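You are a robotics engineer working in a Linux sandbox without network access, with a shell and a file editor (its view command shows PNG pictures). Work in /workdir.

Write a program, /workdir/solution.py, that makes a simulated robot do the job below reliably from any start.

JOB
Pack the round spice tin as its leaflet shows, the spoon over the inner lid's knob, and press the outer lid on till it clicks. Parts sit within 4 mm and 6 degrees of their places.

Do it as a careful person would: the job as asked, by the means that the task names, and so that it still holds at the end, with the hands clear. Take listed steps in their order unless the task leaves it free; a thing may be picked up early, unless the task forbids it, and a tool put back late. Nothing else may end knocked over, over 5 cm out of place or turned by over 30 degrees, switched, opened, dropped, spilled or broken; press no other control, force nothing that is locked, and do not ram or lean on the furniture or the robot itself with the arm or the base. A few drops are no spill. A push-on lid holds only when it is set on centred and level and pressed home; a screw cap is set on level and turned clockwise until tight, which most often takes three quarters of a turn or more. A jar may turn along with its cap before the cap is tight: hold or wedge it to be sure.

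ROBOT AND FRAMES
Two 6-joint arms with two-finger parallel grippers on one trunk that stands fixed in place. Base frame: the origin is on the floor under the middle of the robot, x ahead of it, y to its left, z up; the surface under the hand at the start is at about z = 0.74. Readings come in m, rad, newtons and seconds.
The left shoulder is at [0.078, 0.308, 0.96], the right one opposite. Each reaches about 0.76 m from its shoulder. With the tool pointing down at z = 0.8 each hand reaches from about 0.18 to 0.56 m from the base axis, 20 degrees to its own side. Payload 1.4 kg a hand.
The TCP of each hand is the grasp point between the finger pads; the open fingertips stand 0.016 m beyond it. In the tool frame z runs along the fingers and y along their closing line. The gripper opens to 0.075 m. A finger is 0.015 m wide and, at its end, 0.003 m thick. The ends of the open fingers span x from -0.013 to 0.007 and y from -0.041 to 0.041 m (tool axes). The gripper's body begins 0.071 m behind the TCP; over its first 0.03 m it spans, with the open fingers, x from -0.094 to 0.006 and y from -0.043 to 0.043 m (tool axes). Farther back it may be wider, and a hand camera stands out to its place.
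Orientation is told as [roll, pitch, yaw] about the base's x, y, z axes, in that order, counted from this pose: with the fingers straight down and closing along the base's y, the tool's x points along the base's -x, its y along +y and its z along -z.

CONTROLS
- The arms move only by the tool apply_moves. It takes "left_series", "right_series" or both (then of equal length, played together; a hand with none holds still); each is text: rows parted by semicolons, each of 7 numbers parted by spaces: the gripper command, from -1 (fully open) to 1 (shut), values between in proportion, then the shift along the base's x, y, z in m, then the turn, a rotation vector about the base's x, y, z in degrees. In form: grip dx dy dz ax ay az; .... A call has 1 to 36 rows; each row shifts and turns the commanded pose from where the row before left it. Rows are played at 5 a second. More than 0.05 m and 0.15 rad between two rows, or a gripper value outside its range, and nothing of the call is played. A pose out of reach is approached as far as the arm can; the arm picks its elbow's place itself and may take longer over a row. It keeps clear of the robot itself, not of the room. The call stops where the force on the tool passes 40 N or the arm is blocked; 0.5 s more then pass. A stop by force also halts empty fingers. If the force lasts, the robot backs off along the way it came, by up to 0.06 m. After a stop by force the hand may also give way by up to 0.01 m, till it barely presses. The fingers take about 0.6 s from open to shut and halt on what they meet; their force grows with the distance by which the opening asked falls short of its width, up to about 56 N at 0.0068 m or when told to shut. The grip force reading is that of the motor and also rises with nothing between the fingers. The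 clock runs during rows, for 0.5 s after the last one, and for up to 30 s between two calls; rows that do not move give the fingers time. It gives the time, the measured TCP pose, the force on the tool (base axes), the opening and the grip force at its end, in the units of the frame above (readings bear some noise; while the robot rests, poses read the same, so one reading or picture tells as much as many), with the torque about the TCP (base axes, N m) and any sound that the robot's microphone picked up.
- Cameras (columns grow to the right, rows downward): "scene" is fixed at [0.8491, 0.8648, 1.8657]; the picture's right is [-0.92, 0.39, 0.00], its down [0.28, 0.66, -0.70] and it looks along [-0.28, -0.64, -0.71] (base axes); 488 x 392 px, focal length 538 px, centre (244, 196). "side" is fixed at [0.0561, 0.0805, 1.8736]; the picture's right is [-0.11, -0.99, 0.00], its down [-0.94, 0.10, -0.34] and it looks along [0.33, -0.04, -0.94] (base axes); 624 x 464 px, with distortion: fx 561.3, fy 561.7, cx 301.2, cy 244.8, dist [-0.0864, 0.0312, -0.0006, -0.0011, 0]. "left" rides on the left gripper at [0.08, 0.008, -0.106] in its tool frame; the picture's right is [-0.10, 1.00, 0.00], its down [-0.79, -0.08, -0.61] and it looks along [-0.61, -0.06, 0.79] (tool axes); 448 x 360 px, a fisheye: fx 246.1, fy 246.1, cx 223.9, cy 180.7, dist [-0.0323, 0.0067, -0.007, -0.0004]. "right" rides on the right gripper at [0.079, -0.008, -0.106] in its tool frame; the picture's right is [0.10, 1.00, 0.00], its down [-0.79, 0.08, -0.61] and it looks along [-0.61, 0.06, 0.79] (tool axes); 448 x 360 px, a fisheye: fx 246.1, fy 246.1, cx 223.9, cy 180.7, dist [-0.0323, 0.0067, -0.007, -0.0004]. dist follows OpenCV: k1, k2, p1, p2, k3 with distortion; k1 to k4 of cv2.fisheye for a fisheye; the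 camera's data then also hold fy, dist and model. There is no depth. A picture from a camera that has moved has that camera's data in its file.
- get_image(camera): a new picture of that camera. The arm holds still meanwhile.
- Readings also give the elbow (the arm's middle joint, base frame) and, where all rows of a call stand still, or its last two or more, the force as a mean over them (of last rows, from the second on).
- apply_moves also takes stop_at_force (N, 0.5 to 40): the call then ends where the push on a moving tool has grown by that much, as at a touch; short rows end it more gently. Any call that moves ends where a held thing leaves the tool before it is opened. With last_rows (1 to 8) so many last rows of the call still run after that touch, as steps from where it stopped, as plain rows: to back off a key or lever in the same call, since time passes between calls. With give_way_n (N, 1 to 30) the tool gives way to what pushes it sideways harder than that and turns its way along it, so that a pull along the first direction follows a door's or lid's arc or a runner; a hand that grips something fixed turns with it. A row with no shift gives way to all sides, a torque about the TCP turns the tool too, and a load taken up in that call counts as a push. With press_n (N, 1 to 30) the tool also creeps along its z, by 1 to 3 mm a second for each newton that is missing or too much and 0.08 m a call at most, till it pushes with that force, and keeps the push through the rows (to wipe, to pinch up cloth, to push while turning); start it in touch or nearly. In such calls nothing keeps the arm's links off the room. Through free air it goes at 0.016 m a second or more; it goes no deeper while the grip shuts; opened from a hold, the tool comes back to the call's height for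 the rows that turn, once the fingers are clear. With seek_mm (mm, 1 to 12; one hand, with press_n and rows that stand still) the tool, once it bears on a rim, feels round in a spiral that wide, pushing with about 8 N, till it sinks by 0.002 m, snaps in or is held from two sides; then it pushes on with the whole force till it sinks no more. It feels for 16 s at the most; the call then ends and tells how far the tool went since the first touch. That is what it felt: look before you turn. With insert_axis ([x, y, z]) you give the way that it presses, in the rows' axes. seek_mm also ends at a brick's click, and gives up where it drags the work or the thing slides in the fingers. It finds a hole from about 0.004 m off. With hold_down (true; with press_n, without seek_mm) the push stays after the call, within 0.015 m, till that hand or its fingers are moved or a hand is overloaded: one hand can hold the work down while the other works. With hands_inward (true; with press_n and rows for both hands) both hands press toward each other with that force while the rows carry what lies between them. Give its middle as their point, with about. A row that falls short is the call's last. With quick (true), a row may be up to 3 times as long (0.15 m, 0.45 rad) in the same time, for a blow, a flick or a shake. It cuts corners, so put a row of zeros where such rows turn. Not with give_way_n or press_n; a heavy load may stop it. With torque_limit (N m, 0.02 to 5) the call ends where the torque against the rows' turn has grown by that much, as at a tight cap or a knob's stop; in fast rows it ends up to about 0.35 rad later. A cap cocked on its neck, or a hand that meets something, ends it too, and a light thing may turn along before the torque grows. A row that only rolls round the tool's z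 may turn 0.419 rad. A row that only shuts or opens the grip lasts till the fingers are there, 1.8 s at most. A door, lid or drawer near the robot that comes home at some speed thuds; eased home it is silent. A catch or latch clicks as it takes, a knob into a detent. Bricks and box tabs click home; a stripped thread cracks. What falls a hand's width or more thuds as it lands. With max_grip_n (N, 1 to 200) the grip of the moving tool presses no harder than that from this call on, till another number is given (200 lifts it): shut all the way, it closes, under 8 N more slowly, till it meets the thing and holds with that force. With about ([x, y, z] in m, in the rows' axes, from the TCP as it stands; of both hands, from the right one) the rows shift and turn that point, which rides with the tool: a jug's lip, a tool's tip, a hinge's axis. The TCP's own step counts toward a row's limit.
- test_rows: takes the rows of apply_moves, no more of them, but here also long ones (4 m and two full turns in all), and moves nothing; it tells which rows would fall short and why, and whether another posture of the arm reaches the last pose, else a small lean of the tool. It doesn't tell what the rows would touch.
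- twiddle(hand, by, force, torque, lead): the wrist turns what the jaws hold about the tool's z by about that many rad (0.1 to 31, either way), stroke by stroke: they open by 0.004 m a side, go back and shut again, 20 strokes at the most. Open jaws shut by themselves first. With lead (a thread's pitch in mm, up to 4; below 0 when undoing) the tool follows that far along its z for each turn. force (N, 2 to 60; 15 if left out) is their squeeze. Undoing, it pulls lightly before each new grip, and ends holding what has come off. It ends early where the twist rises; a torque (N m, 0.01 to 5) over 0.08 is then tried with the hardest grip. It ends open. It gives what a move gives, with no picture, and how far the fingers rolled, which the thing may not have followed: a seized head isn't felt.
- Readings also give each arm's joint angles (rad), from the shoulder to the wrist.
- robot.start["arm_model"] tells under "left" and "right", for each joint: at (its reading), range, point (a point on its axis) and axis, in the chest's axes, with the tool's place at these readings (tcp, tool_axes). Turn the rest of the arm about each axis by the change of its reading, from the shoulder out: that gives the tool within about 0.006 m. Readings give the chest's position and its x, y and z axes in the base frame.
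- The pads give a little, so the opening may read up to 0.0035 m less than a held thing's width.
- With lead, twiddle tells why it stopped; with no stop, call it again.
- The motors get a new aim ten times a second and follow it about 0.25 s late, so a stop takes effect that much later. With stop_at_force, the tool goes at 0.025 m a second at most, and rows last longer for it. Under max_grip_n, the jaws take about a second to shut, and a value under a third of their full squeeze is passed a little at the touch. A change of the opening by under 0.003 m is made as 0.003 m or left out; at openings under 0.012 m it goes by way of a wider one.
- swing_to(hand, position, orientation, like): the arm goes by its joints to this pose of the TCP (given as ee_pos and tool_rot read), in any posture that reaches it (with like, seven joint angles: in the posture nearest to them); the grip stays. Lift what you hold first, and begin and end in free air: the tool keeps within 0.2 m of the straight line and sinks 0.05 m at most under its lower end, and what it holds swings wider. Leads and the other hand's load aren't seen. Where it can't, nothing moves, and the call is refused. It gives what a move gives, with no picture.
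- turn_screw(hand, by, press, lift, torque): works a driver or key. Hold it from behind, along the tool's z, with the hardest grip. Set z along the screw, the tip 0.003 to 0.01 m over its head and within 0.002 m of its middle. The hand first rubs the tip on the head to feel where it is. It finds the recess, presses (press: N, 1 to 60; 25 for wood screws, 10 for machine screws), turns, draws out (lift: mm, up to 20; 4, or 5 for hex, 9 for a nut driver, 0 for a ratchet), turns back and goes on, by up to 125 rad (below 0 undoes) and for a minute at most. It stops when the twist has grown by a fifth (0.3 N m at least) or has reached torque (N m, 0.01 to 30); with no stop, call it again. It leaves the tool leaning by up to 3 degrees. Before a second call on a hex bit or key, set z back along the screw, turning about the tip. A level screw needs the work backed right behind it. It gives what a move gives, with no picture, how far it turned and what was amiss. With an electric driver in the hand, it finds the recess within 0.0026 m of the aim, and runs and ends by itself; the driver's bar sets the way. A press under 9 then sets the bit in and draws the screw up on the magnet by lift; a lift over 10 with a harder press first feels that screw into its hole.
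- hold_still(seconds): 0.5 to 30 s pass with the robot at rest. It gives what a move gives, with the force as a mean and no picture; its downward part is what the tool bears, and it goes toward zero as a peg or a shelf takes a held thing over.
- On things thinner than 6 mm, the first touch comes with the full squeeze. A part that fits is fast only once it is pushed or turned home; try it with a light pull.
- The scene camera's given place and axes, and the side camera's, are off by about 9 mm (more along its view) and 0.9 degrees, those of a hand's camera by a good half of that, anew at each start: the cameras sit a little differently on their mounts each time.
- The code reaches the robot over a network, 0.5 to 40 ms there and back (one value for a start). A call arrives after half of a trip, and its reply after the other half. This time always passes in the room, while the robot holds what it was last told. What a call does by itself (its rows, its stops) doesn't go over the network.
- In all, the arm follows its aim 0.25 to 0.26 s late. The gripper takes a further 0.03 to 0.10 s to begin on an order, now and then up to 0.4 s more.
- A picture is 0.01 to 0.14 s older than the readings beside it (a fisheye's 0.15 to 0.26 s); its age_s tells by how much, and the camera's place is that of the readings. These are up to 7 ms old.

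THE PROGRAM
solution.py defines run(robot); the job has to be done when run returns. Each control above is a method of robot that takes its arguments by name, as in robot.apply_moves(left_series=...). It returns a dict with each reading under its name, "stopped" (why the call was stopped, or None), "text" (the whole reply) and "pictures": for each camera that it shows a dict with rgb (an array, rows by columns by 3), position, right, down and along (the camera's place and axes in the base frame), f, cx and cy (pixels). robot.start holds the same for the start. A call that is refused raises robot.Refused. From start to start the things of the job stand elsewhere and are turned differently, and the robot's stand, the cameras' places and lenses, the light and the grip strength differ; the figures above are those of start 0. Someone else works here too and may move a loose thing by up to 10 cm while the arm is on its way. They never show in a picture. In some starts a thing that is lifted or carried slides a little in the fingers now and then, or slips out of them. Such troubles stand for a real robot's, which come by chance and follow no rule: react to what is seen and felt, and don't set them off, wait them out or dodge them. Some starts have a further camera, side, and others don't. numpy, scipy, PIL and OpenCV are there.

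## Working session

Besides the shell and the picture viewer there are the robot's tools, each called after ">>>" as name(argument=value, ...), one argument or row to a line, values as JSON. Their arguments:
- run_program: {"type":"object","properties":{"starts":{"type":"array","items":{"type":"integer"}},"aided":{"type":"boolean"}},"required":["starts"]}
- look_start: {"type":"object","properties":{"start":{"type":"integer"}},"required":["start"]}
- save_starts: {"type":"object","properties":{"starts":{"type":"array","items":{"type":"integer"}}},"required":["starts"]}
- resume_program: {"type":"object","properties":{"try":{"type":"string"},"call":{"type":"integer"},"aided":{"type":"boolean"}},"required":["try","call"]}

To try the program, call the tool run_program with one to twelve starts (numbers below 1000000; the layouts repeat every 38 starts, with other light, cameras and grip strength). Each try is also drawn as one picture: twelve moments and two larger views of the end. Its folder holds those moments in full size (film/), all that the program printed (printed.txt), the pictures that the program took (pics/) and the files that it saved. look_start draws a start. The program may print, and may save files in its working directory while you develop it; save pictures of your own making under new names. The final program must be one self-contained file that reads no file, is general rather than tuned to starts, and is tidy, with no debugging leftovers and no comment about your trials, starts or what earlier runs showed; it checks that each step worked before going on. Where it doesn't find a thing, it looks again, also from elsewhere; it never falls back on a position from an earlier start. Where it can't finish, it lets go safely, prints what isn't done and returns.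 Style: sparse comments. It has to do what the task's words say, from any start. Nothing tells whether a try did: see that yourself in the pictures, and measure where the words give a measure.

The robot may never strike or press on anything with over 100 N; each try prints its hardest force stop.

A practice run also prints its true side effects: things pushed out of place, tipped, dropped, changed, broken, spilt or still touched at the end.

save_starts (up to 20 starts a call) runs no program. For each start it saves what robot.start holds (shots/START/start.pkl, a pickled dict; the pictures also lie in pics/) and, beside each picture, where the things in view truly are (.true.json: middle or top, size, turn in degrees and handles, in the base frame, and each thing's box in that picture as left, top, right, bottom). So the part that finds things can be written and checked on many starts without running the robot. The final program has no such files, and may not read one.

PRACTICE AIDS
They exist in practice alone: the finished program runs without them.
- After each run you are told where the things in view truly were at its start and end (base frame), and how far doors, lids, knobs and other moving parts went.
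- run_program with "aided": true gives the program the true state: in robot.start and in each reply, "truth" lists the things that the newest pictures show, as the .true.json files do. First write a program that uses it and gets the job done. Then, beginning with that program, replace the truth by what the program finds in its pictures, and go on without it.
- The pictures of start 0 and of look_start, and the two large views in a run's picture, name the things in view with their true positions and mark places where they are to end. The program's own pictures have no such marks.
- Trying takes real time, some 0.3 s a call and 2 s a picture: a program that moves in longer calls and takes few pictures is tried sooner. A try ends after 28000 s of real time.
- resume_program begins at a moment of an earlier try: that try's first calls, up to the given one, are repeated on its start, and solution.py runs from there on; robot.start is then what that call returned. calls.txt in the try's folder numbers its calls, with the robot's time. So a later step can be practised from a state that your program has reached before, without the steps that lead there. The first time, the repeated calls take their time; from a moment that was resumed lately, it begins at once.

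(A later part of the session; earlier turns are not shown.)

```bash
cd /workdir && cat src/50_view.py src/55_scene.py
```

```text
# ---------------------------------------------------------------- looking

BEAM_FRONT, BEAM_BOTTOM, BEAM_TOP = 0.169, 0.802, 0.862


def in_sight(picture, camera, points, things):
    """Which points (base frame) a picture from this camera pose can show."""
    C = camera.into(points)
    clear = picture.shows(picture.pixels(C)) & (C[:, 2] > 0.01)
    share = np.clip((BEAM_TOP - points[:, 2]) / np.maximum(camera.p[2] - points[:, 2], 1e-3), 0, 1)
    clear &= points[:, 0] + share * (camera.p[0] - points[:, 0]) > BEAM_FRONT
    for thing in things:
        if thing.known and clear.any():
            clear &= ~thing.hides(points, camera.p)
    return clear


def peaks(points, votes, least, apart, most):
    """Indices of the best votes, no two of them closer than apart."""
    votes, best = votes.copy(), []
    while len(best) < most and len(votes) and votes.max() > least:
        best.append(int(votes.argmax()))
        votes[np.linalg.norm(points - points[best[-1]], axis=1) < apart] = -1
    return best


class View:
    """One picture of a hand's camera, and the fit of the things' outlines to it."""

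    def __init__(self, arm, picture, things):
        self.arm, self.picture, self.things, self.belief = arm, picture, things, arm.belief
        picture.cover_gripper(arm.mount, arm.width)
        self.match, self.share = {}, {}

    @property
    def camera(self):
        return self.arm.pose @ self.arm.mount

    def parts(self, things):
        """The pieces of the things' outlines that are in sight."""
        parts, camera = [], self.camera
        for thing in things:
            if thing.known:
                pose, facing, shown = thing.pose, 0, 0
                others = [t for t in self.things if t is not thing and not t.doubted]
                for outline in thing.outlines:
                    faces = outline.faces(pose.into(camera.p))
                    clear = faces & in_sight(self.picture, camera, pose.out(outline.points), others)
                    facing, shown = facing + faces.sum() * outline.tells, shown + clear.sum() * outline.tells
                    if clear.sum() >= 6:
                        parts.append((thing, outline.only(clear)))
                self.share[thing] = shown / max(facing, 1)
        return parts

    def fit(self, parts, start=None, widest=12.0):
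        i = self.belief.index(dict.fromkeys(self.arm.keys + [key for thing, _ in parts for key in thing.keys]))
        things = list(dict.fromkeys(thing for thing, _ in parts))

        def poses(x):
            values = self.belief.values(i, x)
            camera = (self.arm.pose_at(values) @ self.arm.mount).inv()
            seen = {thing: camera @ thing.pose_at(values) for thing in things}
            return [seen[thing] for thing, _ in parts]

        fit = Fit(self.picture, [outline for _, outline in parts], poses, self.belief.mean[i],
                  self.belief.covariance[np.ix_(i, i)], None if start is None else start[i], widest)
        fit.index, fit.state = i, self.belief.mean.copy()
        fit.state[i] = fit.x
        fit.matches, fit.weakest, order = {}, {}, np.argsort(-fit.found / (fit.seen + 4))
        for thing in things:
            best = [k for k in order if parts[k][0] is thing and parts[k][1].tells][:thing.shape.telling]
            fit.matches[thing] = fit.found[best].sum() / max(fit.seen[best].sum(), 12)
            fit.weakest[thing] = min(fit.match[best], default=0.0)
        return fit

    def guesses(self, parts, key):
        """States to start a fit from, where the slot key is too uncertain for the fit to find its way."""
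        i = self.belief.slots[key]
        root = np.linalg.cholesky(self.belief.covariance[np.ix_(i, i)])
        draws = np.random.default_rng(0).normal(0, 1.3, (3000, len(i))) @ root.T
        votes = np.zeros(len(draws))

        def seen(thing, change):
            values = self.belief.values(i, self.belief[key] + change)
            return (self.arm.pose_at(values) @ self.arm.mount).inv() @ thing.pose_at(values)

        for thing in dict.fromkeys(thing for thing, _ in parts if key in thing.keys + self.arm.keys):
            here, outlines = seen(thing, 0.0), [outline for t, outline in parts if t is thing]
            twists = draws @ np.array([twist_between(here, seen(thing, step)) for step in np.eye(len(i)) * 1e-4]) * 1e4
            R = Rotation.from_rotvec(twists[:, 3:]).as_matrix() @ here.R
            votes += edge_votes(self.picture, outlines, here.p + twists[:, :3], R, 2.0)
        states = np.tile(self.belief.mean, (3, 1))
        states[:, i] += draws[np.argsort(-votes)[:3]]
        return states

    def learn(self, things, unsure=None, widest=12.0):
        """Fit what is in sight of these things, and take over what the outlines that match tell."""
        parts = self.parts(things)
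        if not parts:
            return
        fits = [self.fit(parts, None, widest)]
        fits += [self.fit(parts, start, 6) for start in (self.guesses(parts, unsure) if unsure else [])]
        fit = max(fits, key=lambda f: f.found.sum() - 0.3 * f.strain)
        self.match.update(fit.matches)
        good = [part for part, match in zip(parts, fit.match) if match > 0.35 and self.confirms(part[0])]
        if good:
            fit = self.fit(good, fit.state, 2)
            self.belief.condition(fit.index, fit.x, fit.covariance)

    def confirms(self, thing):
        return self.match.get(thing, 0.0) > 0.45

    def misses(self, thing):
        """The thing should show well and does not."""
        return (thing in self.match and not self.confirms(thing) and self.share[thing] > 0.4
                and norm(thing.pose.p - self.camera.p) < 0.42)

    def refit(self, thing, spread):
        """Look for a thing that has shifted by about this spread."""
        kept = self.belief.mean.copy(), self.belief.covariance.copy(), self.match.get(thing, 0.0)
        thing.loosen(spread)
        self.learn([thing], thing.name)
        if self.match.get(thing, 0.0) < max(0.6, kept[2] + 0.15):
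            self.belief.mean, self.belief.covariance, self.match[thing] = kept

    def places(self, step, z=TABLE):
        """A grid of the places on the table that the picture shows well enough."""
        camera = self.camera
        x, y = np.meshgrid(np.arange(0.16, 0.86, step), np.arange(-0.60, 0.38, step))
        points = np.stack([x.ravel(), y.ravel(), np.full(x.size, z)], 1)
        ray = camera.p - points
        points = points[(np.linalg.norm(ray, axis=1) < 0.48) & (unit(ray)[:, 2] > 0.58)]
        return points[in_sight(self.picture, camera, points + 0.02 * UP, [])]

    def ground(self, C, z):
        """Where the ray through a point in the camera's frame meets the height z."""
        camera = self.camera
        ray = camera.R @ C
        return camera.p + ray * (z - camera.p[2]) / ray[2]

    def votes(self, outlines, places, yaws, blur):
        camera = self.camera
        R = camera.R.T @ Rotation.from_rotvec(np.multiply.outer(yaws, UP)).as_matrix()
        return edge_votes(self.picture, outlines, camera.into(places), R, blur)

    def colours(self, pose, points):
        """The colour features of points on a thing, against those of the table around it."""
        def logs(local):
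            uv = self.picture.pixels(self.camera.into(pose.out(local)))
            return np.log(sample(self.picture.smooth, uv) + 6) @ FEATURES, self.picture.shows(uv)

        table, shown = logs(np.vstack([circle(r, 0.0, 36) for r in (0.06, 0.09, 0.12)]))
        return logs(points)[0] - np.median(table[shown] if shown.any() else table, axis=0)

    def spice_colour(self, pose):
        return np.median(self.colours(pose, np.vstack([circle(r, CUP_HEIGHT, 12) for r in (0.006, 0.013, 0.019)])), 0)

    def shows_spoon(self, pose):
        """Handle and bowl stand out from the table, which shows through the ring."""
        brass = np.vstack([np.linspace([0.015, 0, 0.007], [0.038, 0, 0.007], 8), circle(0.005, 0.012, 8) + [BOWL, 0, 0]])
        brass, hole = (np.linalg.norm(self.colours(pose, points) * [0.5, 1, 1], axis=1)
                       for points in (brass, circle(0.002, 0.004, 6)))
        return np.percentile(brass, 20) > max(0.2, np.median(hole))

# ---------------------------------------------------------------- finding things

COLOUR_SPREAD = np.array([0.25, 0.12, 0.08])


def colour_distances(colour):
    return {name: norm((usual - colour) / COLOUR_SPREAD) for name, (usual, _) in SPICES.items()}


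class Scene:
    """Finds the things in the hands' pictures and keeps track of them."""

    def __init__(self, robot):
        self.robot, self.belief = robot, Belief()
        self.arms = {hand: Arm(robot, self.belief, hand) for hand in SIDE}
        self.tin, self.inner, self.outer, self.spoon, self.leaflet, self.trial = (
            Thing(self.belief, name, shape) for name, shape in (
                ("tin", TIN), ("inner lid", INNER_LID), ("outer lid", OUTER_LID), ("spoon", SPOON),
                ("leaflet", LEAFLET), ("trial", TIN)))
        self.things, self.cups = [self.tin, self.inner, self.outer, self.spoon], []
        self.spices, self.numbers, self.leaflet_votes = {}, itertools.count(1), 0.0
        self.pictures = {hand: Picture(robot.start["pictures"][hand]) for hand in SIDE}

    def get(self, name):
        """The thing of this name, if it is known where it is."""
        thing = self.spices.get(name) or next((thing for thing in self.things if thing.name == name), None)
        return thing if thing and thing.known and (thing.carrier or not thing.doubted) else None

    def picture(self, arm):
        self.pictures[arm.hand] = Picture(self.robot.get_image(camera=arm.hand)["pictures"][arm.hand])
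        return self.pictures[arm.hand]

    def look(self, arm, search=False):
        picture = self.picture(arm)
        view = View(arm, picture, self.things)
        unsure = arm.hand if self.belief.spread(arm.hand)[3:5].max() > 0.03 else None
        if self.spoon.known and self.belief.spread("spoon")[5] > 0.06:
            unsure = unsure or "spoon"
        view.learn(self.things, unsure)
        for thing in sorted(self.things, key=lambda t: t is not self.tin):
            if thing is arm.load and view.match.get(thing, 1) < 0.55:
                view.refit(thing, slack(0.004, 0.004, 0.1, 0.15))
            elif view.misses(thing):
                view.refit(thing, slack(0.005, yaw=0.15 * self.shows_yaw(thing)))
            if view.confirms(thing) or view.misses(thing):
                thing.doubted = view.misses(thing)
                thing.sightings = 0 if thing.doubted else thing.sightings + 1
        if search or any(view.misses(thing) and not thing.carrier for thing in self.things):
            self.find_discs(view)
            self.find_cups(view)
            self.find_spoon(view)
        for cup in self.cups:
            eye = cup.pose.into(view.camera.p) - CUP_HEIGHT * UP
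            if view.confirms(cup) and view.share[cup] > 0.8 and not cup.carrier and unit(eye)[2] > 0.55:
                cup.colours.append((view.spice_colour(cup.pose), view.match[cup] / norm(eye) ** 2))
        self.name_cups()
        return view

    def grasped(self, arm, thing, grip):
        pose, across = thing.pose, arm.pose.R[:, 1]
        if thing.shape is not SPOON:
            ahead = unit(np.cross(across, pose.R[:, 2]))
            pose = Pose(pose.p, np.stack([ahead, across, np.cross(ahead, across)], 1))
        shift = across * arm.pose.into(pose.out(grip.point))[1]
        thing.put(pose.moved(-shift), [0.0015, 0.001, 0.0015, 0.02, 0.03, 0.15 * (thing.shape is SPOON) + 1e-5], arm)
        arm.load, arm.held_width = thing, arm.width

    def released(self, arm, z, carrier):
        thing, pose, arm.load = arm.load, arm.load.pose, None
        spread = slack(0.0015 + 0.015 * tilt(pose.R), 0.0004, 0.003, 0.1 * (thing.shape is SPOON))
        thing.put(Pose(at(pose.p, z), rz(bearing(pose.R[:, 0]))), spread, carrier)

    def in_tin(self, thing):
        return self.tin.known and norm(thing.xy - self.tin.xy) < TIN.radius

    def shows_yaw(self, thing):
        return thing.shape is SPOON or any(t.carrier is thing and norm(t.rest.p[:2]) > 0.02 for t in self.things)

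    def anywhere(self, thing):
        return slack(0.1, 0.0003, 0.002, 0.3 * self.shows_yaw(thing))

    def wanted(self, view, thing):
        return not thing.carrier and not view.confirms(thing)

    def vacant(self, view, xy, radius):
        """No thing that the picture confirms, or that is being used, stands in the way."""
        return all(norm(t.pose.out(np.array([x, 0, 0]))[:2] - xy) > r + radius - 0.012
                   for t in self.things if t.known and not self.wanted(view, t) and not isinstance(t.carrier, Arm)
                   for x, r, _, _ in t.shape.solids)

    def attempt(self, view, shape, pose, reach, share=0.5):
        """How well a thing of this shape fits near the pose, if that share of it is in sight."""
        self.trial.shape = shape
        self.trial.put(pose, self.anywhere(self.trial))
        parts = view.parts([self.trial])
        if view.share[self.trial] < share or len(parts) < shape.telling:
            return 0.0
        fit = view.fit(parts, None, reach)
        return (fit.matches[self.trial] + fit.weakest[self.trial]) / 2 - 0.01 * max(fit.strain - 8, 0)

    def accept(self, view, thing, pose, reach):
        thing.put(pose, self.anywhere(thing))
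        view.learn([thing], None, reach)
        thing.doubted, thing.sightings = not view.confirms(thing), 1

    def find_discs(self, view):
        for _ in range(3):
            places, trials = view.places(0.006), []
            discs = [thing for thing in (self.tin, self.inner, self.outer) if self.wanted(view, thing)]
            tops = {thing: thing.shape.outlines[0].points[0, 2] * UP for thing in discs}
            for disc in discs if len(places) else ():
                votes = view.votes([disc.shape.outlines[0].only(np.s_[::3])], places, 0.0, 3.0)
                for ray in view.camera.into(places[peaks(places, votes, 0.08, 0.05, 3)] + tops[disc]):
                    poses = {thing: Pose(view.ground(ray, TABLE + top[2]) - top) for thing, top in tops.items()}
                    trials += [(self.attempt(view, thing.shape, pose, 12), thing, pose)
                               for thing, pose in poses.items() if self.vacant(view, pose.p[:2], 0.085)]
            match, thing, pose = max(trials, key=lambda trial: trial[0], default=(0, None, None))
            if match < 0.7:
                return
            self.accept(view, thing, pose, 12)

    def find_cups(self, view):
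        places = view.places(0.003)
        votes = view.votes([round_outline(0.027, 0.042, 20)], places, 0.0, 1.2)
        for ray in view.camera.into(places[peaks(places, votes, 0.22, 0.04, 12)] + CUP_HEIGHT * UP):
            pose, behind = Pose(at(view.ground(ray, TABLE + CUP_HEIGHT), TABLE)), view.ground(ray, TABLE)
            if not self.vacant(view, pose.p[:2], 0.028):
                continue
            # The foot of a cup behind can look like a rim.
            needed = 0.68 if self.vacant(view, behind[:2], 0.028) else 0.85
            colour = view.spice_colour(pose)
            name, distance = min(colour_distances(colour).items(), key=lambda item: item[1])
            if distance < 4 and self.attempt(view, CUPS[name], pose, 4, 0.6) > needed:
                cup = Thing(self.belief, f"cup {next(self.numbers)}", CUPS[name])
                for old in [c for c in self.cups if self.wanted(view, c) and norm(c.xy - pose.p[:2]) < 0.04]:
                    self.forget(old)
                self.cups.append(cup)
                self.things.append(cup)
                self.accept(view, cup, pose, 4)
                cup.colours.append((colour, 1.0))

    def forget(self, cup):
        self.cups.remove(cup)
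        self.things.remove(cup)

    def name_cups(self):
        """Give each spice that is still on the table the cup that suits its colour best."""
        used = {name: cup for name, cup in self.spices.items() if cup.carrier}
        cups = [cup for cup in self.cups if not cup.carrier]
        names = [name for name in SPICES if name not in used]
        cost = np.zeros((len(cups), len(names)))
        for row, cup in zip(cost, cups):
            colours, weights = zip(*cup.colours)
            distance = colour_distances(np.average(colours, 0, weights))
            row[:] = [min(distance[name], 5) ** 2 + 8 * cup.doubted for name in names]
        self.spices = {**used, **{names[j]: cups[i] for i, j in zip(*linear_sum_assignment(cost)) if cost[i, j] < 25}}
        for name, cup in self.spices.items():
            cup.shape = CUPS[name]
        for cup in cups:
            if cup.doubted and cup not in self.spices.values():
                self.forget(cup)

    def find_spoon(self, view):
        places = view.places(0.0025)
        if not self.wanted(view, self.spoon) or not len(places):
            return
        votes = view.votes([round_outline(0.0135, 0.011, 14)], places, 0.0, 1.2)
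        ends = [places[k] for k in peaks(places, votes, 0.15, 0.012, 40) if self.vacant(view, places[k, :2], 0.02)]
        if not ends:
            return
        yaws = np.tile(np.radians(np.arange(0, 360, 3.0)), 2 * len(ends))
        rings = np.repeat(ends, 240, 0)
        rings[:, :2] -= along(yaws).T * np.tile(np.repeat([0.0, BOWL], 120), len(ends))[:, None]
        votes = view.votes([SPOON.outlines[k].only(np.s_[::2]) for k in (0, 2, 4, 5)], rings, yaws, 1.2)
        poses = [Pose(rings[k], rz(yaws[k])) for k in peaks(rings, votes, 0.15, 0.02, 3)]
        poses += [pose @ Pose([BOWL, 0, 0], rz(np.pi)) for pose in poses[:1]]
        match, pose = max([(self.attempt(view, SPOON, pose, 4, 0.92), pose) for pose in poses
                           if view.shows_spoon(pose)], key=lambda trial: trial[0], default=(0, None))
        if match > 0.55:
            self.accept(view, self.spoon, pose, 4)

    def find_leaflet(self, view):
        x, y, yaws = (a.ravel() for a in np.meshgrid(np.arange(0.5, 0.85, 0.008), np.arange(-0.3, 0.3, 0.012),
                                                     np.arange(-0.45, 0.46, 0.04)))
        places = np.stack([x, y, np.full(len(x), TABLE)], 1)
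        votes = self.leaflet_votes = self.leaflet_votes + view.votes(LEAFLET.outlines, places, yaws, 2.5)
        if votes.max() > 0.12:
            self.leaflet.put(Pose(places[votes.argmax()], rz(yaws[votes.argmax()])), slack())
```

```bash
cd /workdir && cat src/60_plan.py src/70_job.py
```

```text
# ---------------------------------------------------------------- planning

WORK_EDGE = 0.39
TRAVEL_HEIGHT = 0.072
PITCHES = np.radians([-20, -10, 0, 8, 15, 20, 25, 30, 35, 40, 45, 50, 56])
HEADINGS = np.radians(np.arange(-110, 111, 10))
RELAY_COST = 3.0

Carry = collections.namedtuple("Carry", "cost arm grip pitch turned yaw spot")
NO_CARRY = Carry(np.inf, *[None] * 6)


def hand_points(opening):
    z = -np.sort(-np.r_[np.arange(0.016, -0.024, -0.004), np.linspace(-0.024, -0.062, 6)])
    front, back, thickness = (np.interp(-z, -FINGER_SECTIONS[:, 0], FINGER_SECTIONS[:, k]) for k in (1, 2, 3))
    finger = np.vstack([np.c_[front + k * (back - front), opening / 2 + outer * thickness, z]
                        for k, outer in ((0, 0), (0, 1), (0.5, 1), (1, 1))])
    return np.vstack([finger, finger * [1, -1, 1], HAND_BODY])


class Room:
    """What stands in a hand's way, each thing taken as solid down to the table."""

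    def __init__(self, scene, without=None):
        things = [t for t in scene.things if t.known and t is not without and not isinstance(t.carrier, Arm)
                  and (t.carrier or t is scene.tin or not t.doubted)]
        self.solids = np.array([[*t.pose.out(np.array([x, 0, top])), radius, t.shape is TIN]
                                for t in things for x, radius, _, top in t.shape.solids]).reshape(-1, 5)
        self.leaflet = scene.leaflet.pose if scene.leaflet.known else None

    def clearance(self, points, centre=None):
        """The least gap around each set of points; about a centre inside the tin, that is hollow."""
        x, y, z = np.moveaxis(points, -1, 0)
        gap = np.minimum(np.maximum(x - BEAM_FRONT, z - BEAM_TOP), np.maximum(WORK_EDGE - y, z - TABLE - 0.06))
        for *middle, top, radius, hollow in self.solids:
            across = np.hypot(x - middle[0], y - middle[1]) - radius
            if hollow and centre is not None and norm(centre - middle) < radius:
                across = -across - 0.002
            gap = np.minimum(gap, np.maximum(across, z - top))
        if self.leaflet:
            x, y, z = np.moveaxis(self.leaflet.into(points), -1, 0)
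            slope = (z * LEAFLET_DEPTH - x * LEAFLET_HEIGHT) / np.hypot(LEAFLET_DEPTH, LEAFLET_HEIGHT)
            gap = np.minimum(gap, np.max([np.abs(y) - LEAFLET_HALF, slope, z - LEAFLET_HEIGHT], 0) - 0.008)
        return gap.min(-1)

    def gaps(self, poses, points, centre=None):
        return self.clearance(np.array([pose.out(points) for pose in poses]), centre)


def ways(arm, room, pose, grips, fine=False):
    """The cost and the turn of each way to hold a thing at this pose. Round things count the best turn alone."""
    outward, best = bearing(pose.p - shoulder(arm.hand)), {}
    for grip in grips:
        holds = []
        for pitch, turned in itertools.product(PITCHES, outward + HEADINGS if grip.turns is None else grip.turns):
            tool = pose @ grip.hold(turned, pitch)
            cost = arm.strain(tool) + ((pitch - 0.15) / (0.25 if fine else 0.5)) ** 2
            if cost < np.inf and grip.pitches[0] < pitch < grip.pitches[1]:
                holds.append((cost + arm.strain(tool.moved(TRAVEL_HEIGHT * UP)) / 2, pitch, turned, tool))
        if holds:
            points = hand_points(grip.width + 0.005 if fine else grip.opening)
            gaps = room.gaps([tool for *_, tool in holds], points, pose.p[:2])
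            for (cost, pitch, turned, _), gap in zip(holds, gaps + (0.006 if fine else 0.0)):
                cost += 30 * np.exp(-gap / 0.003) + 2 * np.exp(-gap / 0.012) + grip.cost
                key = grip, pitch, None if grip.turns is None else turned
                if gap > 0.002 and cost < best.get(key, (np.inf,))[0]:
                    best[key] = cost, turned
    return best


def link(arm, here, there, goal, spot=None):
    """The cheapest carry between two sets of ways."""
    carries = [Carry(here[key][0] + there[key][0], arm, key[0], key[1], here[key][1],
                     bearing(goal.R[:, 0]) + (there[key][1] if key[2] is None else 0.0), spot)
               for key in here if key in there]
    return min(carries, key=lambda carry: carry.cost, default=NO_CARRY)


def free_spots(room, thing, arm, count):
    """Roomy places on the table that this arm and the right one reach with ease."""
    x, y = np.meshgrid(np.arange(0.27, 0.58, 0.015), np.arange(-0.44, 0.24, 0.015))
    places = np.stack([x.ravel(), y.ravel(), np.full(x.size, TABLE)], 1)
    gap = room.clearance(places[:, None] + circle(min(thing.shape.radius, 0.095), 0.0, 16))
    stretch = sum((np.linalg.norm((places - shoulder(hand))[:, :2], axis=1) - 0.38) ** 2 for hand in {arm.hand, "right"})
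    votes = np.where(gap > 0.015, 10 + np.minimum(gap, 0.06) / 0.02 - stretch / 0.01, -1)
    return places[peaks(places, votes, 0, 0.05, count)]


def plan_carry(scene, thing, goal):
    """How to bring a thing to its goal in the tin: at once with the right hand, or by way of a free spot."""
    right, room, shape = scene.arms["right"], Room(scene, thing), thing.shape
    packed = scene.in_tin(thing)
    at_goal = ways(right, room, goal, shape.grips[:1], fine=True)
    here = {arm: ways(arm, room, thing.frame, shape.grips, packed) for arm in scene.arms.values()}
    best = link(right, here[right], at_goal, goal)
    for arm in here:
        if min([cost for cost, _ in here[arm].values()], default=np.inf) + RELAY_COST > best.cost:
            continue
        for spot in free_spots(room, thing, arm, 4):
            outward = bearing(spot - shoulder("right"))
            for yaw in outward + np.radians([0, 45, -45, 90, -90]) if shape is SPOON else [0.0]:
                pose = Pose(spot - at(along(yaw) * BOWL / 2 * (shape is SPOON), 0), rz(yaw))
                first = link(arm, here[arm], ways(arm, room, pose, shape.grips), pose, pose.p)
                second = link(right, ways(right, room, pose, shape.grips[:1]), at_goal, goal)
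                if first.cost + second.cost + RELAY_COST < best.cost:
                    best = first._replace(cost=first.cost + second.cost + RELAY_COST)
    if best.cost == np.inf:
        raise Trouble("no hand can get at it")
    return best


def plan_rescue(scene, thing):
    """How to take a thing that lies askew, so that it can be stood up."""
    room, frame, carries = Room(scene, thing), thing.frame, []
    grips = thing.shape.grips + SIDE_GRIPS * (thing in scene.cups)
    for arm, grip in itertools.product(scene.arms.values(), grips):
        turns = bearing(frame.R[:, 2]) + np.radians(np.arange(0, 360, 15)) if grip.turns is None else grip.turns
        points = hand_points(min(grip.opening, grip.width + 0.014))
        for turned, pitch in itertools.product(turns, np.radians(np.arange(-60, 91, 10))):
            tool = frame @ grip.hold(turned, pitch)
            lean = tilt(-tool.R)
            if lean < 1.05 and grip.pitches[0] < pitch < grip.pitches[1] and tool.out(points)[:, 2].min() > TABLE:
                gap, left_over = room.gaps([tool], points, frame.p[:2])[0], max(0, pitch - 0.8, -pitch - 0.4)
                cost = (arm.strain(tool) + arm.strain(tool.moved(TRAVEL_HEIGHT * UP)) / 2 + grip.cost + (lean / 0.5) ** 2
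                        + (tool.R[2, 1] / 0.2) ** 2 + (left_over / 0.2) ** 2 + 15 * np.exp(-gap / 0.003))
                if gap > -0.003 and left_over < 0.75:
                    carries.append(Carry(cost, arm, grip, pitch, turned, None, None))
    best = min(carries, key=lambda carry: carry.cost, default=NO_CARRY)
    if best.cost == np.inf:
        raise Trouble("no hand can get at it where it fell")
    return best


def plan_rest(scene, arm):
    """The pose in which to set the load down on a free spot, as upright as the arm allows."""
    room, local, points, best = Room(scene), arm.load.local, hand_points(OPEN), (np.inf, None)
    for spot in free_spots(room, arm.load, arm, 5):
        for heading, pitch in itertools.product(bearing(spot - shoulder(arm.hand)) + HEADINGS[1::2], [-0.5, *PITCHES]):
            rest = Pose(spot, tool_axes(heading, pitch) @ local.R)
            rest = rest.moved((TABLE - rest.out(arm.load.shape.hull)[:, 2].min()) * UP)
            tool = rest @ local.inv()
            cost = arm.strain(tool) + arm.strain(tool.moved(TRAVEL_HEIGHT * UP)) / 2 + (tilt(rest.R) / 0.15) ** 2
            if cost < best[0] and room.gaps([tool], points)[0] > 0.008:
                best = cost, rest
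    if best[1] is None:
        raise Trouble("there is no free spot to set it down")
    return best[1]


def plan_route(scene, arm, goal):
    """Poses that lead to the goal: straight up, over all that stands about, and straight down."""
    points, room, best = hand_points(arm.width), Room(scene), (-np.inf, None)
    if arm.load:
        points = np.vstack([points, arm.pose.into(arm.load.hull)])
    home = np.array([0.40, -0.15 * SIDE[arm.hand]])
    for height, detour in itertools.product(TRAVEL_HEIGHT + np.array([0, 0.02, 0.05, 0.09, 0.13]), (0, 0.4, 1)):
        a, b = (pose.moved(max(0, TABLE + height - pose.out(points)[:, 2].min()) * UP) for pose in (arm.pose, goal))
        straight = line(arm.hand, a, b, 0.02)
        middle = straight[(len(straight) - 1) // 2]
        middle = middle.moved(at(home - middle.p[:2], 0) * detour)
        path = line(arm.hand, a, middle, 0.02) + line(arm.hand, middle, b, 0.02)
        if all(arm.strain(pose, 0.02) < np.inf for pose in path):
            gaps = room.gaps([arm.pose, goal] + path, points)
            if gaps[2:].min() > best[0] + 0.002:
                best = gaps[2:].min(), [a, middle, b, goal]
            if best[0] > min(0.013, max(0.004, gaps[:2].min() - 0.002)):
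                break
    if best[0] < 0:
        raise Trouble(f"there is no clear way for the {arm.hand} hand")
    return best[1]


def visible_share(scene, arm, tool, thing):
    return in_sight(scene.pictures[arm.hand], tool @ arm.mount, thing.hull, []).mean()


def plan_viewpoint(scene, arm, point, turned=0.0, distance=0.24):
    """A pose from which the camera sees the point from above, clear of the fingers; None if there is none."""
    room, points, outward = Room(scene), hand_points(OPEN), bearing(point - shoulder(arm.hand))
    ahead, best = arm.mount.out(distance * unit(np.array([0, -0.33, 1]))), (np.inf, None)
    for heading, pitch in itertools.product(HEADINGS[1::2], np.radians([-10, 0, 12, 24])):
        R = tool_axes(outward + heading, pitch)
        tool = Pose(point - R @ ahead, R)
        cost = arm.strain(tool) + 2 * (heading - turned) ** 2 + (pitch / 0.3) ** 2
        if cost < best[0] and room.gaps([tool], points)[0] > 0.02:
            shown = in_sight(scene.pictures[arm.hand], tool @ arm.mount, point + circle(0.03, 0.0, 8), [])
            best = min(best, (cost + 30 * (1 - shown.mean()), tool), key=lambda option: option[0])
    return best[1]

# ---------------------------------------------------------------- handling

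PARK = {"right": Pose([0.28, -0.40, 0.98], tool_axes(-0.4)), "left": Pose([0.28, 0.43, 0.98], tool_axes(0.5))}
# Position, heading and pitch of the poses from which the hands look over the table.
VANTAGES = {"right": [(0.40, -0.25, 0.98, 0, 0), (0.29, -0.26, 0.99, 0, 0), (0.55, -0.35, 0.95, 0, 18),
                      (0.48, -0.14, 0.96, 25, 10), (0.31, -0.06, 0.99, 10, 0)],
            "left": [(0.30, 0.14, 0.99, -10, 0), (0.42, 0.16, 0.97, 0, 5), (0.55, 0.20, 0.95, 0, 22),
                     (0.46, 0.05, 0.95, -30, 15), (0.31, 0.03, 0.97, -70, 5)]}
NAMES = ["tin", *SPICES, "inner lid", "spoon", "outer lid"]


class Handling:
    """Looking for, taking and setting down the things, each step checked by eye and by feel."""

    def __init__(self, robot):
        self.scene = Scene(robot)
        self.tin, self.right = self.scene.tin, self.scene.arms["right"]
        self.random = np.random.default_rng(1)

    def park(self, arm):
        if norm(arm.pose.p - PARK[arm.hand].p) > 0.03:
            arm.travel(*plan_route(self.scene, arm, PARK[arm.hand]))

    def go(self, arm, pose):
        for other in self.scene.arms.values():
            if other is not arm:
                self.park(other)
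        arm.travel(*plan_route(self.scene, arm, pose))

    def calibrate(self, arm):
        for attempt in range(4):
            mount, match = calibrate_mount(arm.hand, self.scene.pictures[arm.hand], arm.width)
            if match > 0.6:
                arm.mount = mount
                return
            x, y, z, heading, pitch = VANTAGES[arm.hand][attempt]
            self.go(arm, Pose([x, y, z], tool_axes(*np.radians([heading, pitch]))))
            self.scene.picture(arm)
        raise Trouble(f"the {arm.hand} camera does not show its fingers")

    def found(self, names):
        return all(thing and (thing.carrier or thing.sightings > 1) for thing in map(self.scene.get, names))

    def survey(self, names, thorough=False):
        """Look over the whole table, from other poses each time round, till these things are found."""
        for scatter in (0.0 if thorough else 0.5, 1.0, 1.0):
            for hand, vantages in VANTAGES.items():
                arm = self.scene.arms[hand]
                for vantage in vantages:
                    if self.found(names) and not thorough:
                        return
                    x, y, z, heading, pitch = vantage + scatter * self.random.uniform(-1, 1, 5) * [0.04, 0.05, 0.02, 25, 4]
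                    pose = Pose([x, y, z], tool_axes(*np.radians([heading, pitch])))
                    if arm.strain(pose) < np.inf and Room(self.scene).gaps([pose], hand_points(OPEN))[0] > 0.02:
                        self.go(arm, pose)
                        view = self.scene.look(arm, search=True)
                        if thorough:
                            self.scene.find_leaflet(view)
            thorough = False
        if not self.found(names):
            raise Trouble("not found: " + ", ".join(name for name in names if not self.found([name])))

    def inspect(self, arm, point, turned=0.0, search=False):
        pose = plan_viewpoint(self.scene, arm, point, turned)
        if pose:
            self.go(arm, pose)
            return self.scene.look(arm, search)

    def locate(self, name):
        """The thing of this name; if it is not where it was, look around there and then everywhere."""
        last = self.scene.spices.get(name) or next((thing for thing in self.scene.things if thing.name == name), None)
        if last and last.known:
            arm = min(self.scene.arms.values(), key=lambda arm: norm(arm.pose.p - last.pose.p))
            for turned in (0.0, 0.9, -0.9):
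                if not self.found([name]):
                    self.inspect(arm, at(last.xy, TABLE + 0.03), turned, search=True)
        self.survey([name])
        return self.scene.get(name)

    def take(self, name, carry):
        arm, grip, thing = carry.arm, carry.grip, self.scene.get(name)
        planned, tight = thing.frame, self.scene.in_tin(thing) and thing in self.scene.cups

        def grasp(height):
            return (thing.frame @ grip.hold(carry.turned, carry.pitch)).moved(height * UP)

        def check():
            self.scene.look(arm)
            moved = twist_between(planned, thing.frame)
            if self.scene.get(name) is not thing or norm(moved[:2]) > 0.012 or abs(moved[5]) > 0.2:
                raise Trouble("it is no longer where it was")

        arm.open(grip.width + 0.008 if tight else grip.opening)
        above = thing.hull[:, 2].max() - grasp(0.0).out(FINGERTIP)[2] + 0.008
        if visible_share(self.scene, arm, grasp(above + 0.04), thing) < 0.5:
            self.inspect(arm, thing.hull.mean(0))
        self.go(arm, grasp(above + 0.04))
        check()
        arm.move(grasp(above))
        check()
        arm.settle(grasp(above), 0.0012 if tight else 0.003, 0.005, 3)
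        arm.move(grasp(0.0))
        if arm.miss(grasp(0.0))[2] < -0.007 or not (arm.settle(grasp(0.0), 0.0025, 0.002) or norm(arm.miss(grasp(0.0))) < 0.005):
            raise Trouble("the fingers did not get around it")
        arm.shut(grip.force)
        if abs(arm.width - grip.width) > 0.0035:
            raise Trouble(f"the fingers closed to {arm.width * 1000:.0f} mm instead of on it")
        self.scene.grasped(arm, thing, grip)
        clear = max(0.0, BEAM_FRONT + 0.014 - thing.hull[:, 0].min())
        low = arm.pose.moved([clear, 0, 0.01])
        arm.move(low, low.moved(max(0.015, TABLE + TRAVEL_HEIGHT - 0.01 - thing.hull[:, 2].min()) * UP))
        self.watch(arm)

    def watch(self, arm):
        """See how the load sits in the fingers."""
        view = self.scene.look(arm)
        if view.misses(arm.load) and abs(arm.width - arm.held_width) > 0.0015:
            raise Trouble("it has shifted in the fingers")

    @staticmethod
    def holding(arm, pose):
        """The tool's pose that brings the load to this pose."""
        return pose @ arm.load.pose.inv() @ arm.pose

    def align(self, arm, goal, across):
        """Bring the load to its goal in the air, till a new picture shows it there."""
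        for _ in range(3):
            arm.settle(self.holding(arm, goal()), across, 0.0025)
            self.watch(arm)
            if norm((goal().p - arm.load.pose.p)[:2]) < 1.3 * across:
                return

    def pass_edge(self, arm, goal, edge, below, across):
        """Lower the load past an edge that is so high above its goal, to so far below that edge."""
        for attempt in range(7):
            scatter = 0.0012 * (attempt > 1) * along(2.4 * attempt)
            self.align(arm, lambda: goal().moved(at(scatter, edge + 0.005)), across)
            arm.move(self.holding(arm, goal().moved(at(scatter, edge - below))))
            if arm.load.pose.p[2] < goal().p[2] + edge - min(below / 2, 0.005):
                return
        raise Trouble("it does not go in")

    def land(self, arm, goal, across, look=True):
        """Go down the last millimetres till the load stands; returns how far above its goal it stays."""
        if look:
            arm.move(self.holding(arm, goal().moved(0.005 * UP)))
            self.watch(arm)
        for _ in range(3):
            arm.move(self.holding(arm, goal()))
            miss = goal().p - arm.load.pose.p
            if norm(miss[:2]) < across and miss[2] > -0.002:
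                break
        return -miss[2]

    def release(self, arm, z, carrier, play):
        arm.open(arm.width + play)
        self.scene.released(arm, z, carrier)
        arm.move(arm.pose.moved(0.015 * UP), arm.pose.moved(0.055 * UP), step=0.008)
        return self.scene.look(arm)

    def set_down(self, arm, spot):
        self.go(arm, self.holding(arm, spot.moved(0.055 * UP)))
        self.watch(arm)
        if Room(self.scene).clearance(spot.out(arm.load.shape.hull)) < 0.008:
            raise Trouble("the spot to set it down is taken")
        self.land(arm, lambda: spot, 0.01)
        self.release(arm, TABLE, None, 0.018)

    def nudge(self, cup, goal):
        """Slide a cup along the floor of the tin with the fingertips spread inside its rim."""
        arm, grip = self.right, Grip(0, CUP_HEIGHT - 0.006, 0.022, 0.022, 0)
        outward = bearing(cup.pose.p - shoulder(arm.hand))
        holds = [grip.hold(outward + turned, pitch) for turned in HEADINGS[6:-6] for pitch in PITCHES[2:8]]
        hold = min(holds, key=lambda hold: arm.strain(cup.frame @ hold) + 5 * (1 + hold.R[2, 2]))
        arm.open(grip.opening)
        self.go(arm, (cup.frame @ hold).moved(0.04 * UP))
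        self.scene.look(arm)
        arm.settle((cup.frame @ hold).moved(0.012 * UP), 0.003, 0.003)
        arm.settle(cup.frame @ hold, 0.0015, 0.0015, 3)
        arm.open(0.040)
        shift = at((goal().p - cup.pose.p)[:2], 0)
        cup.put(Pose(cup.pose.p + shift), slack(0.002, 0.0004, 0.003), self.tin)
        arm.settle((cup.frame @ hold).moved(0.0006 * unit(shift)), 0.0008, 0.003)
        arm.open(grip.opening)
        arm.move(arm.pose.moved(0.05 * UP))
        self.scene.look(arm)
```

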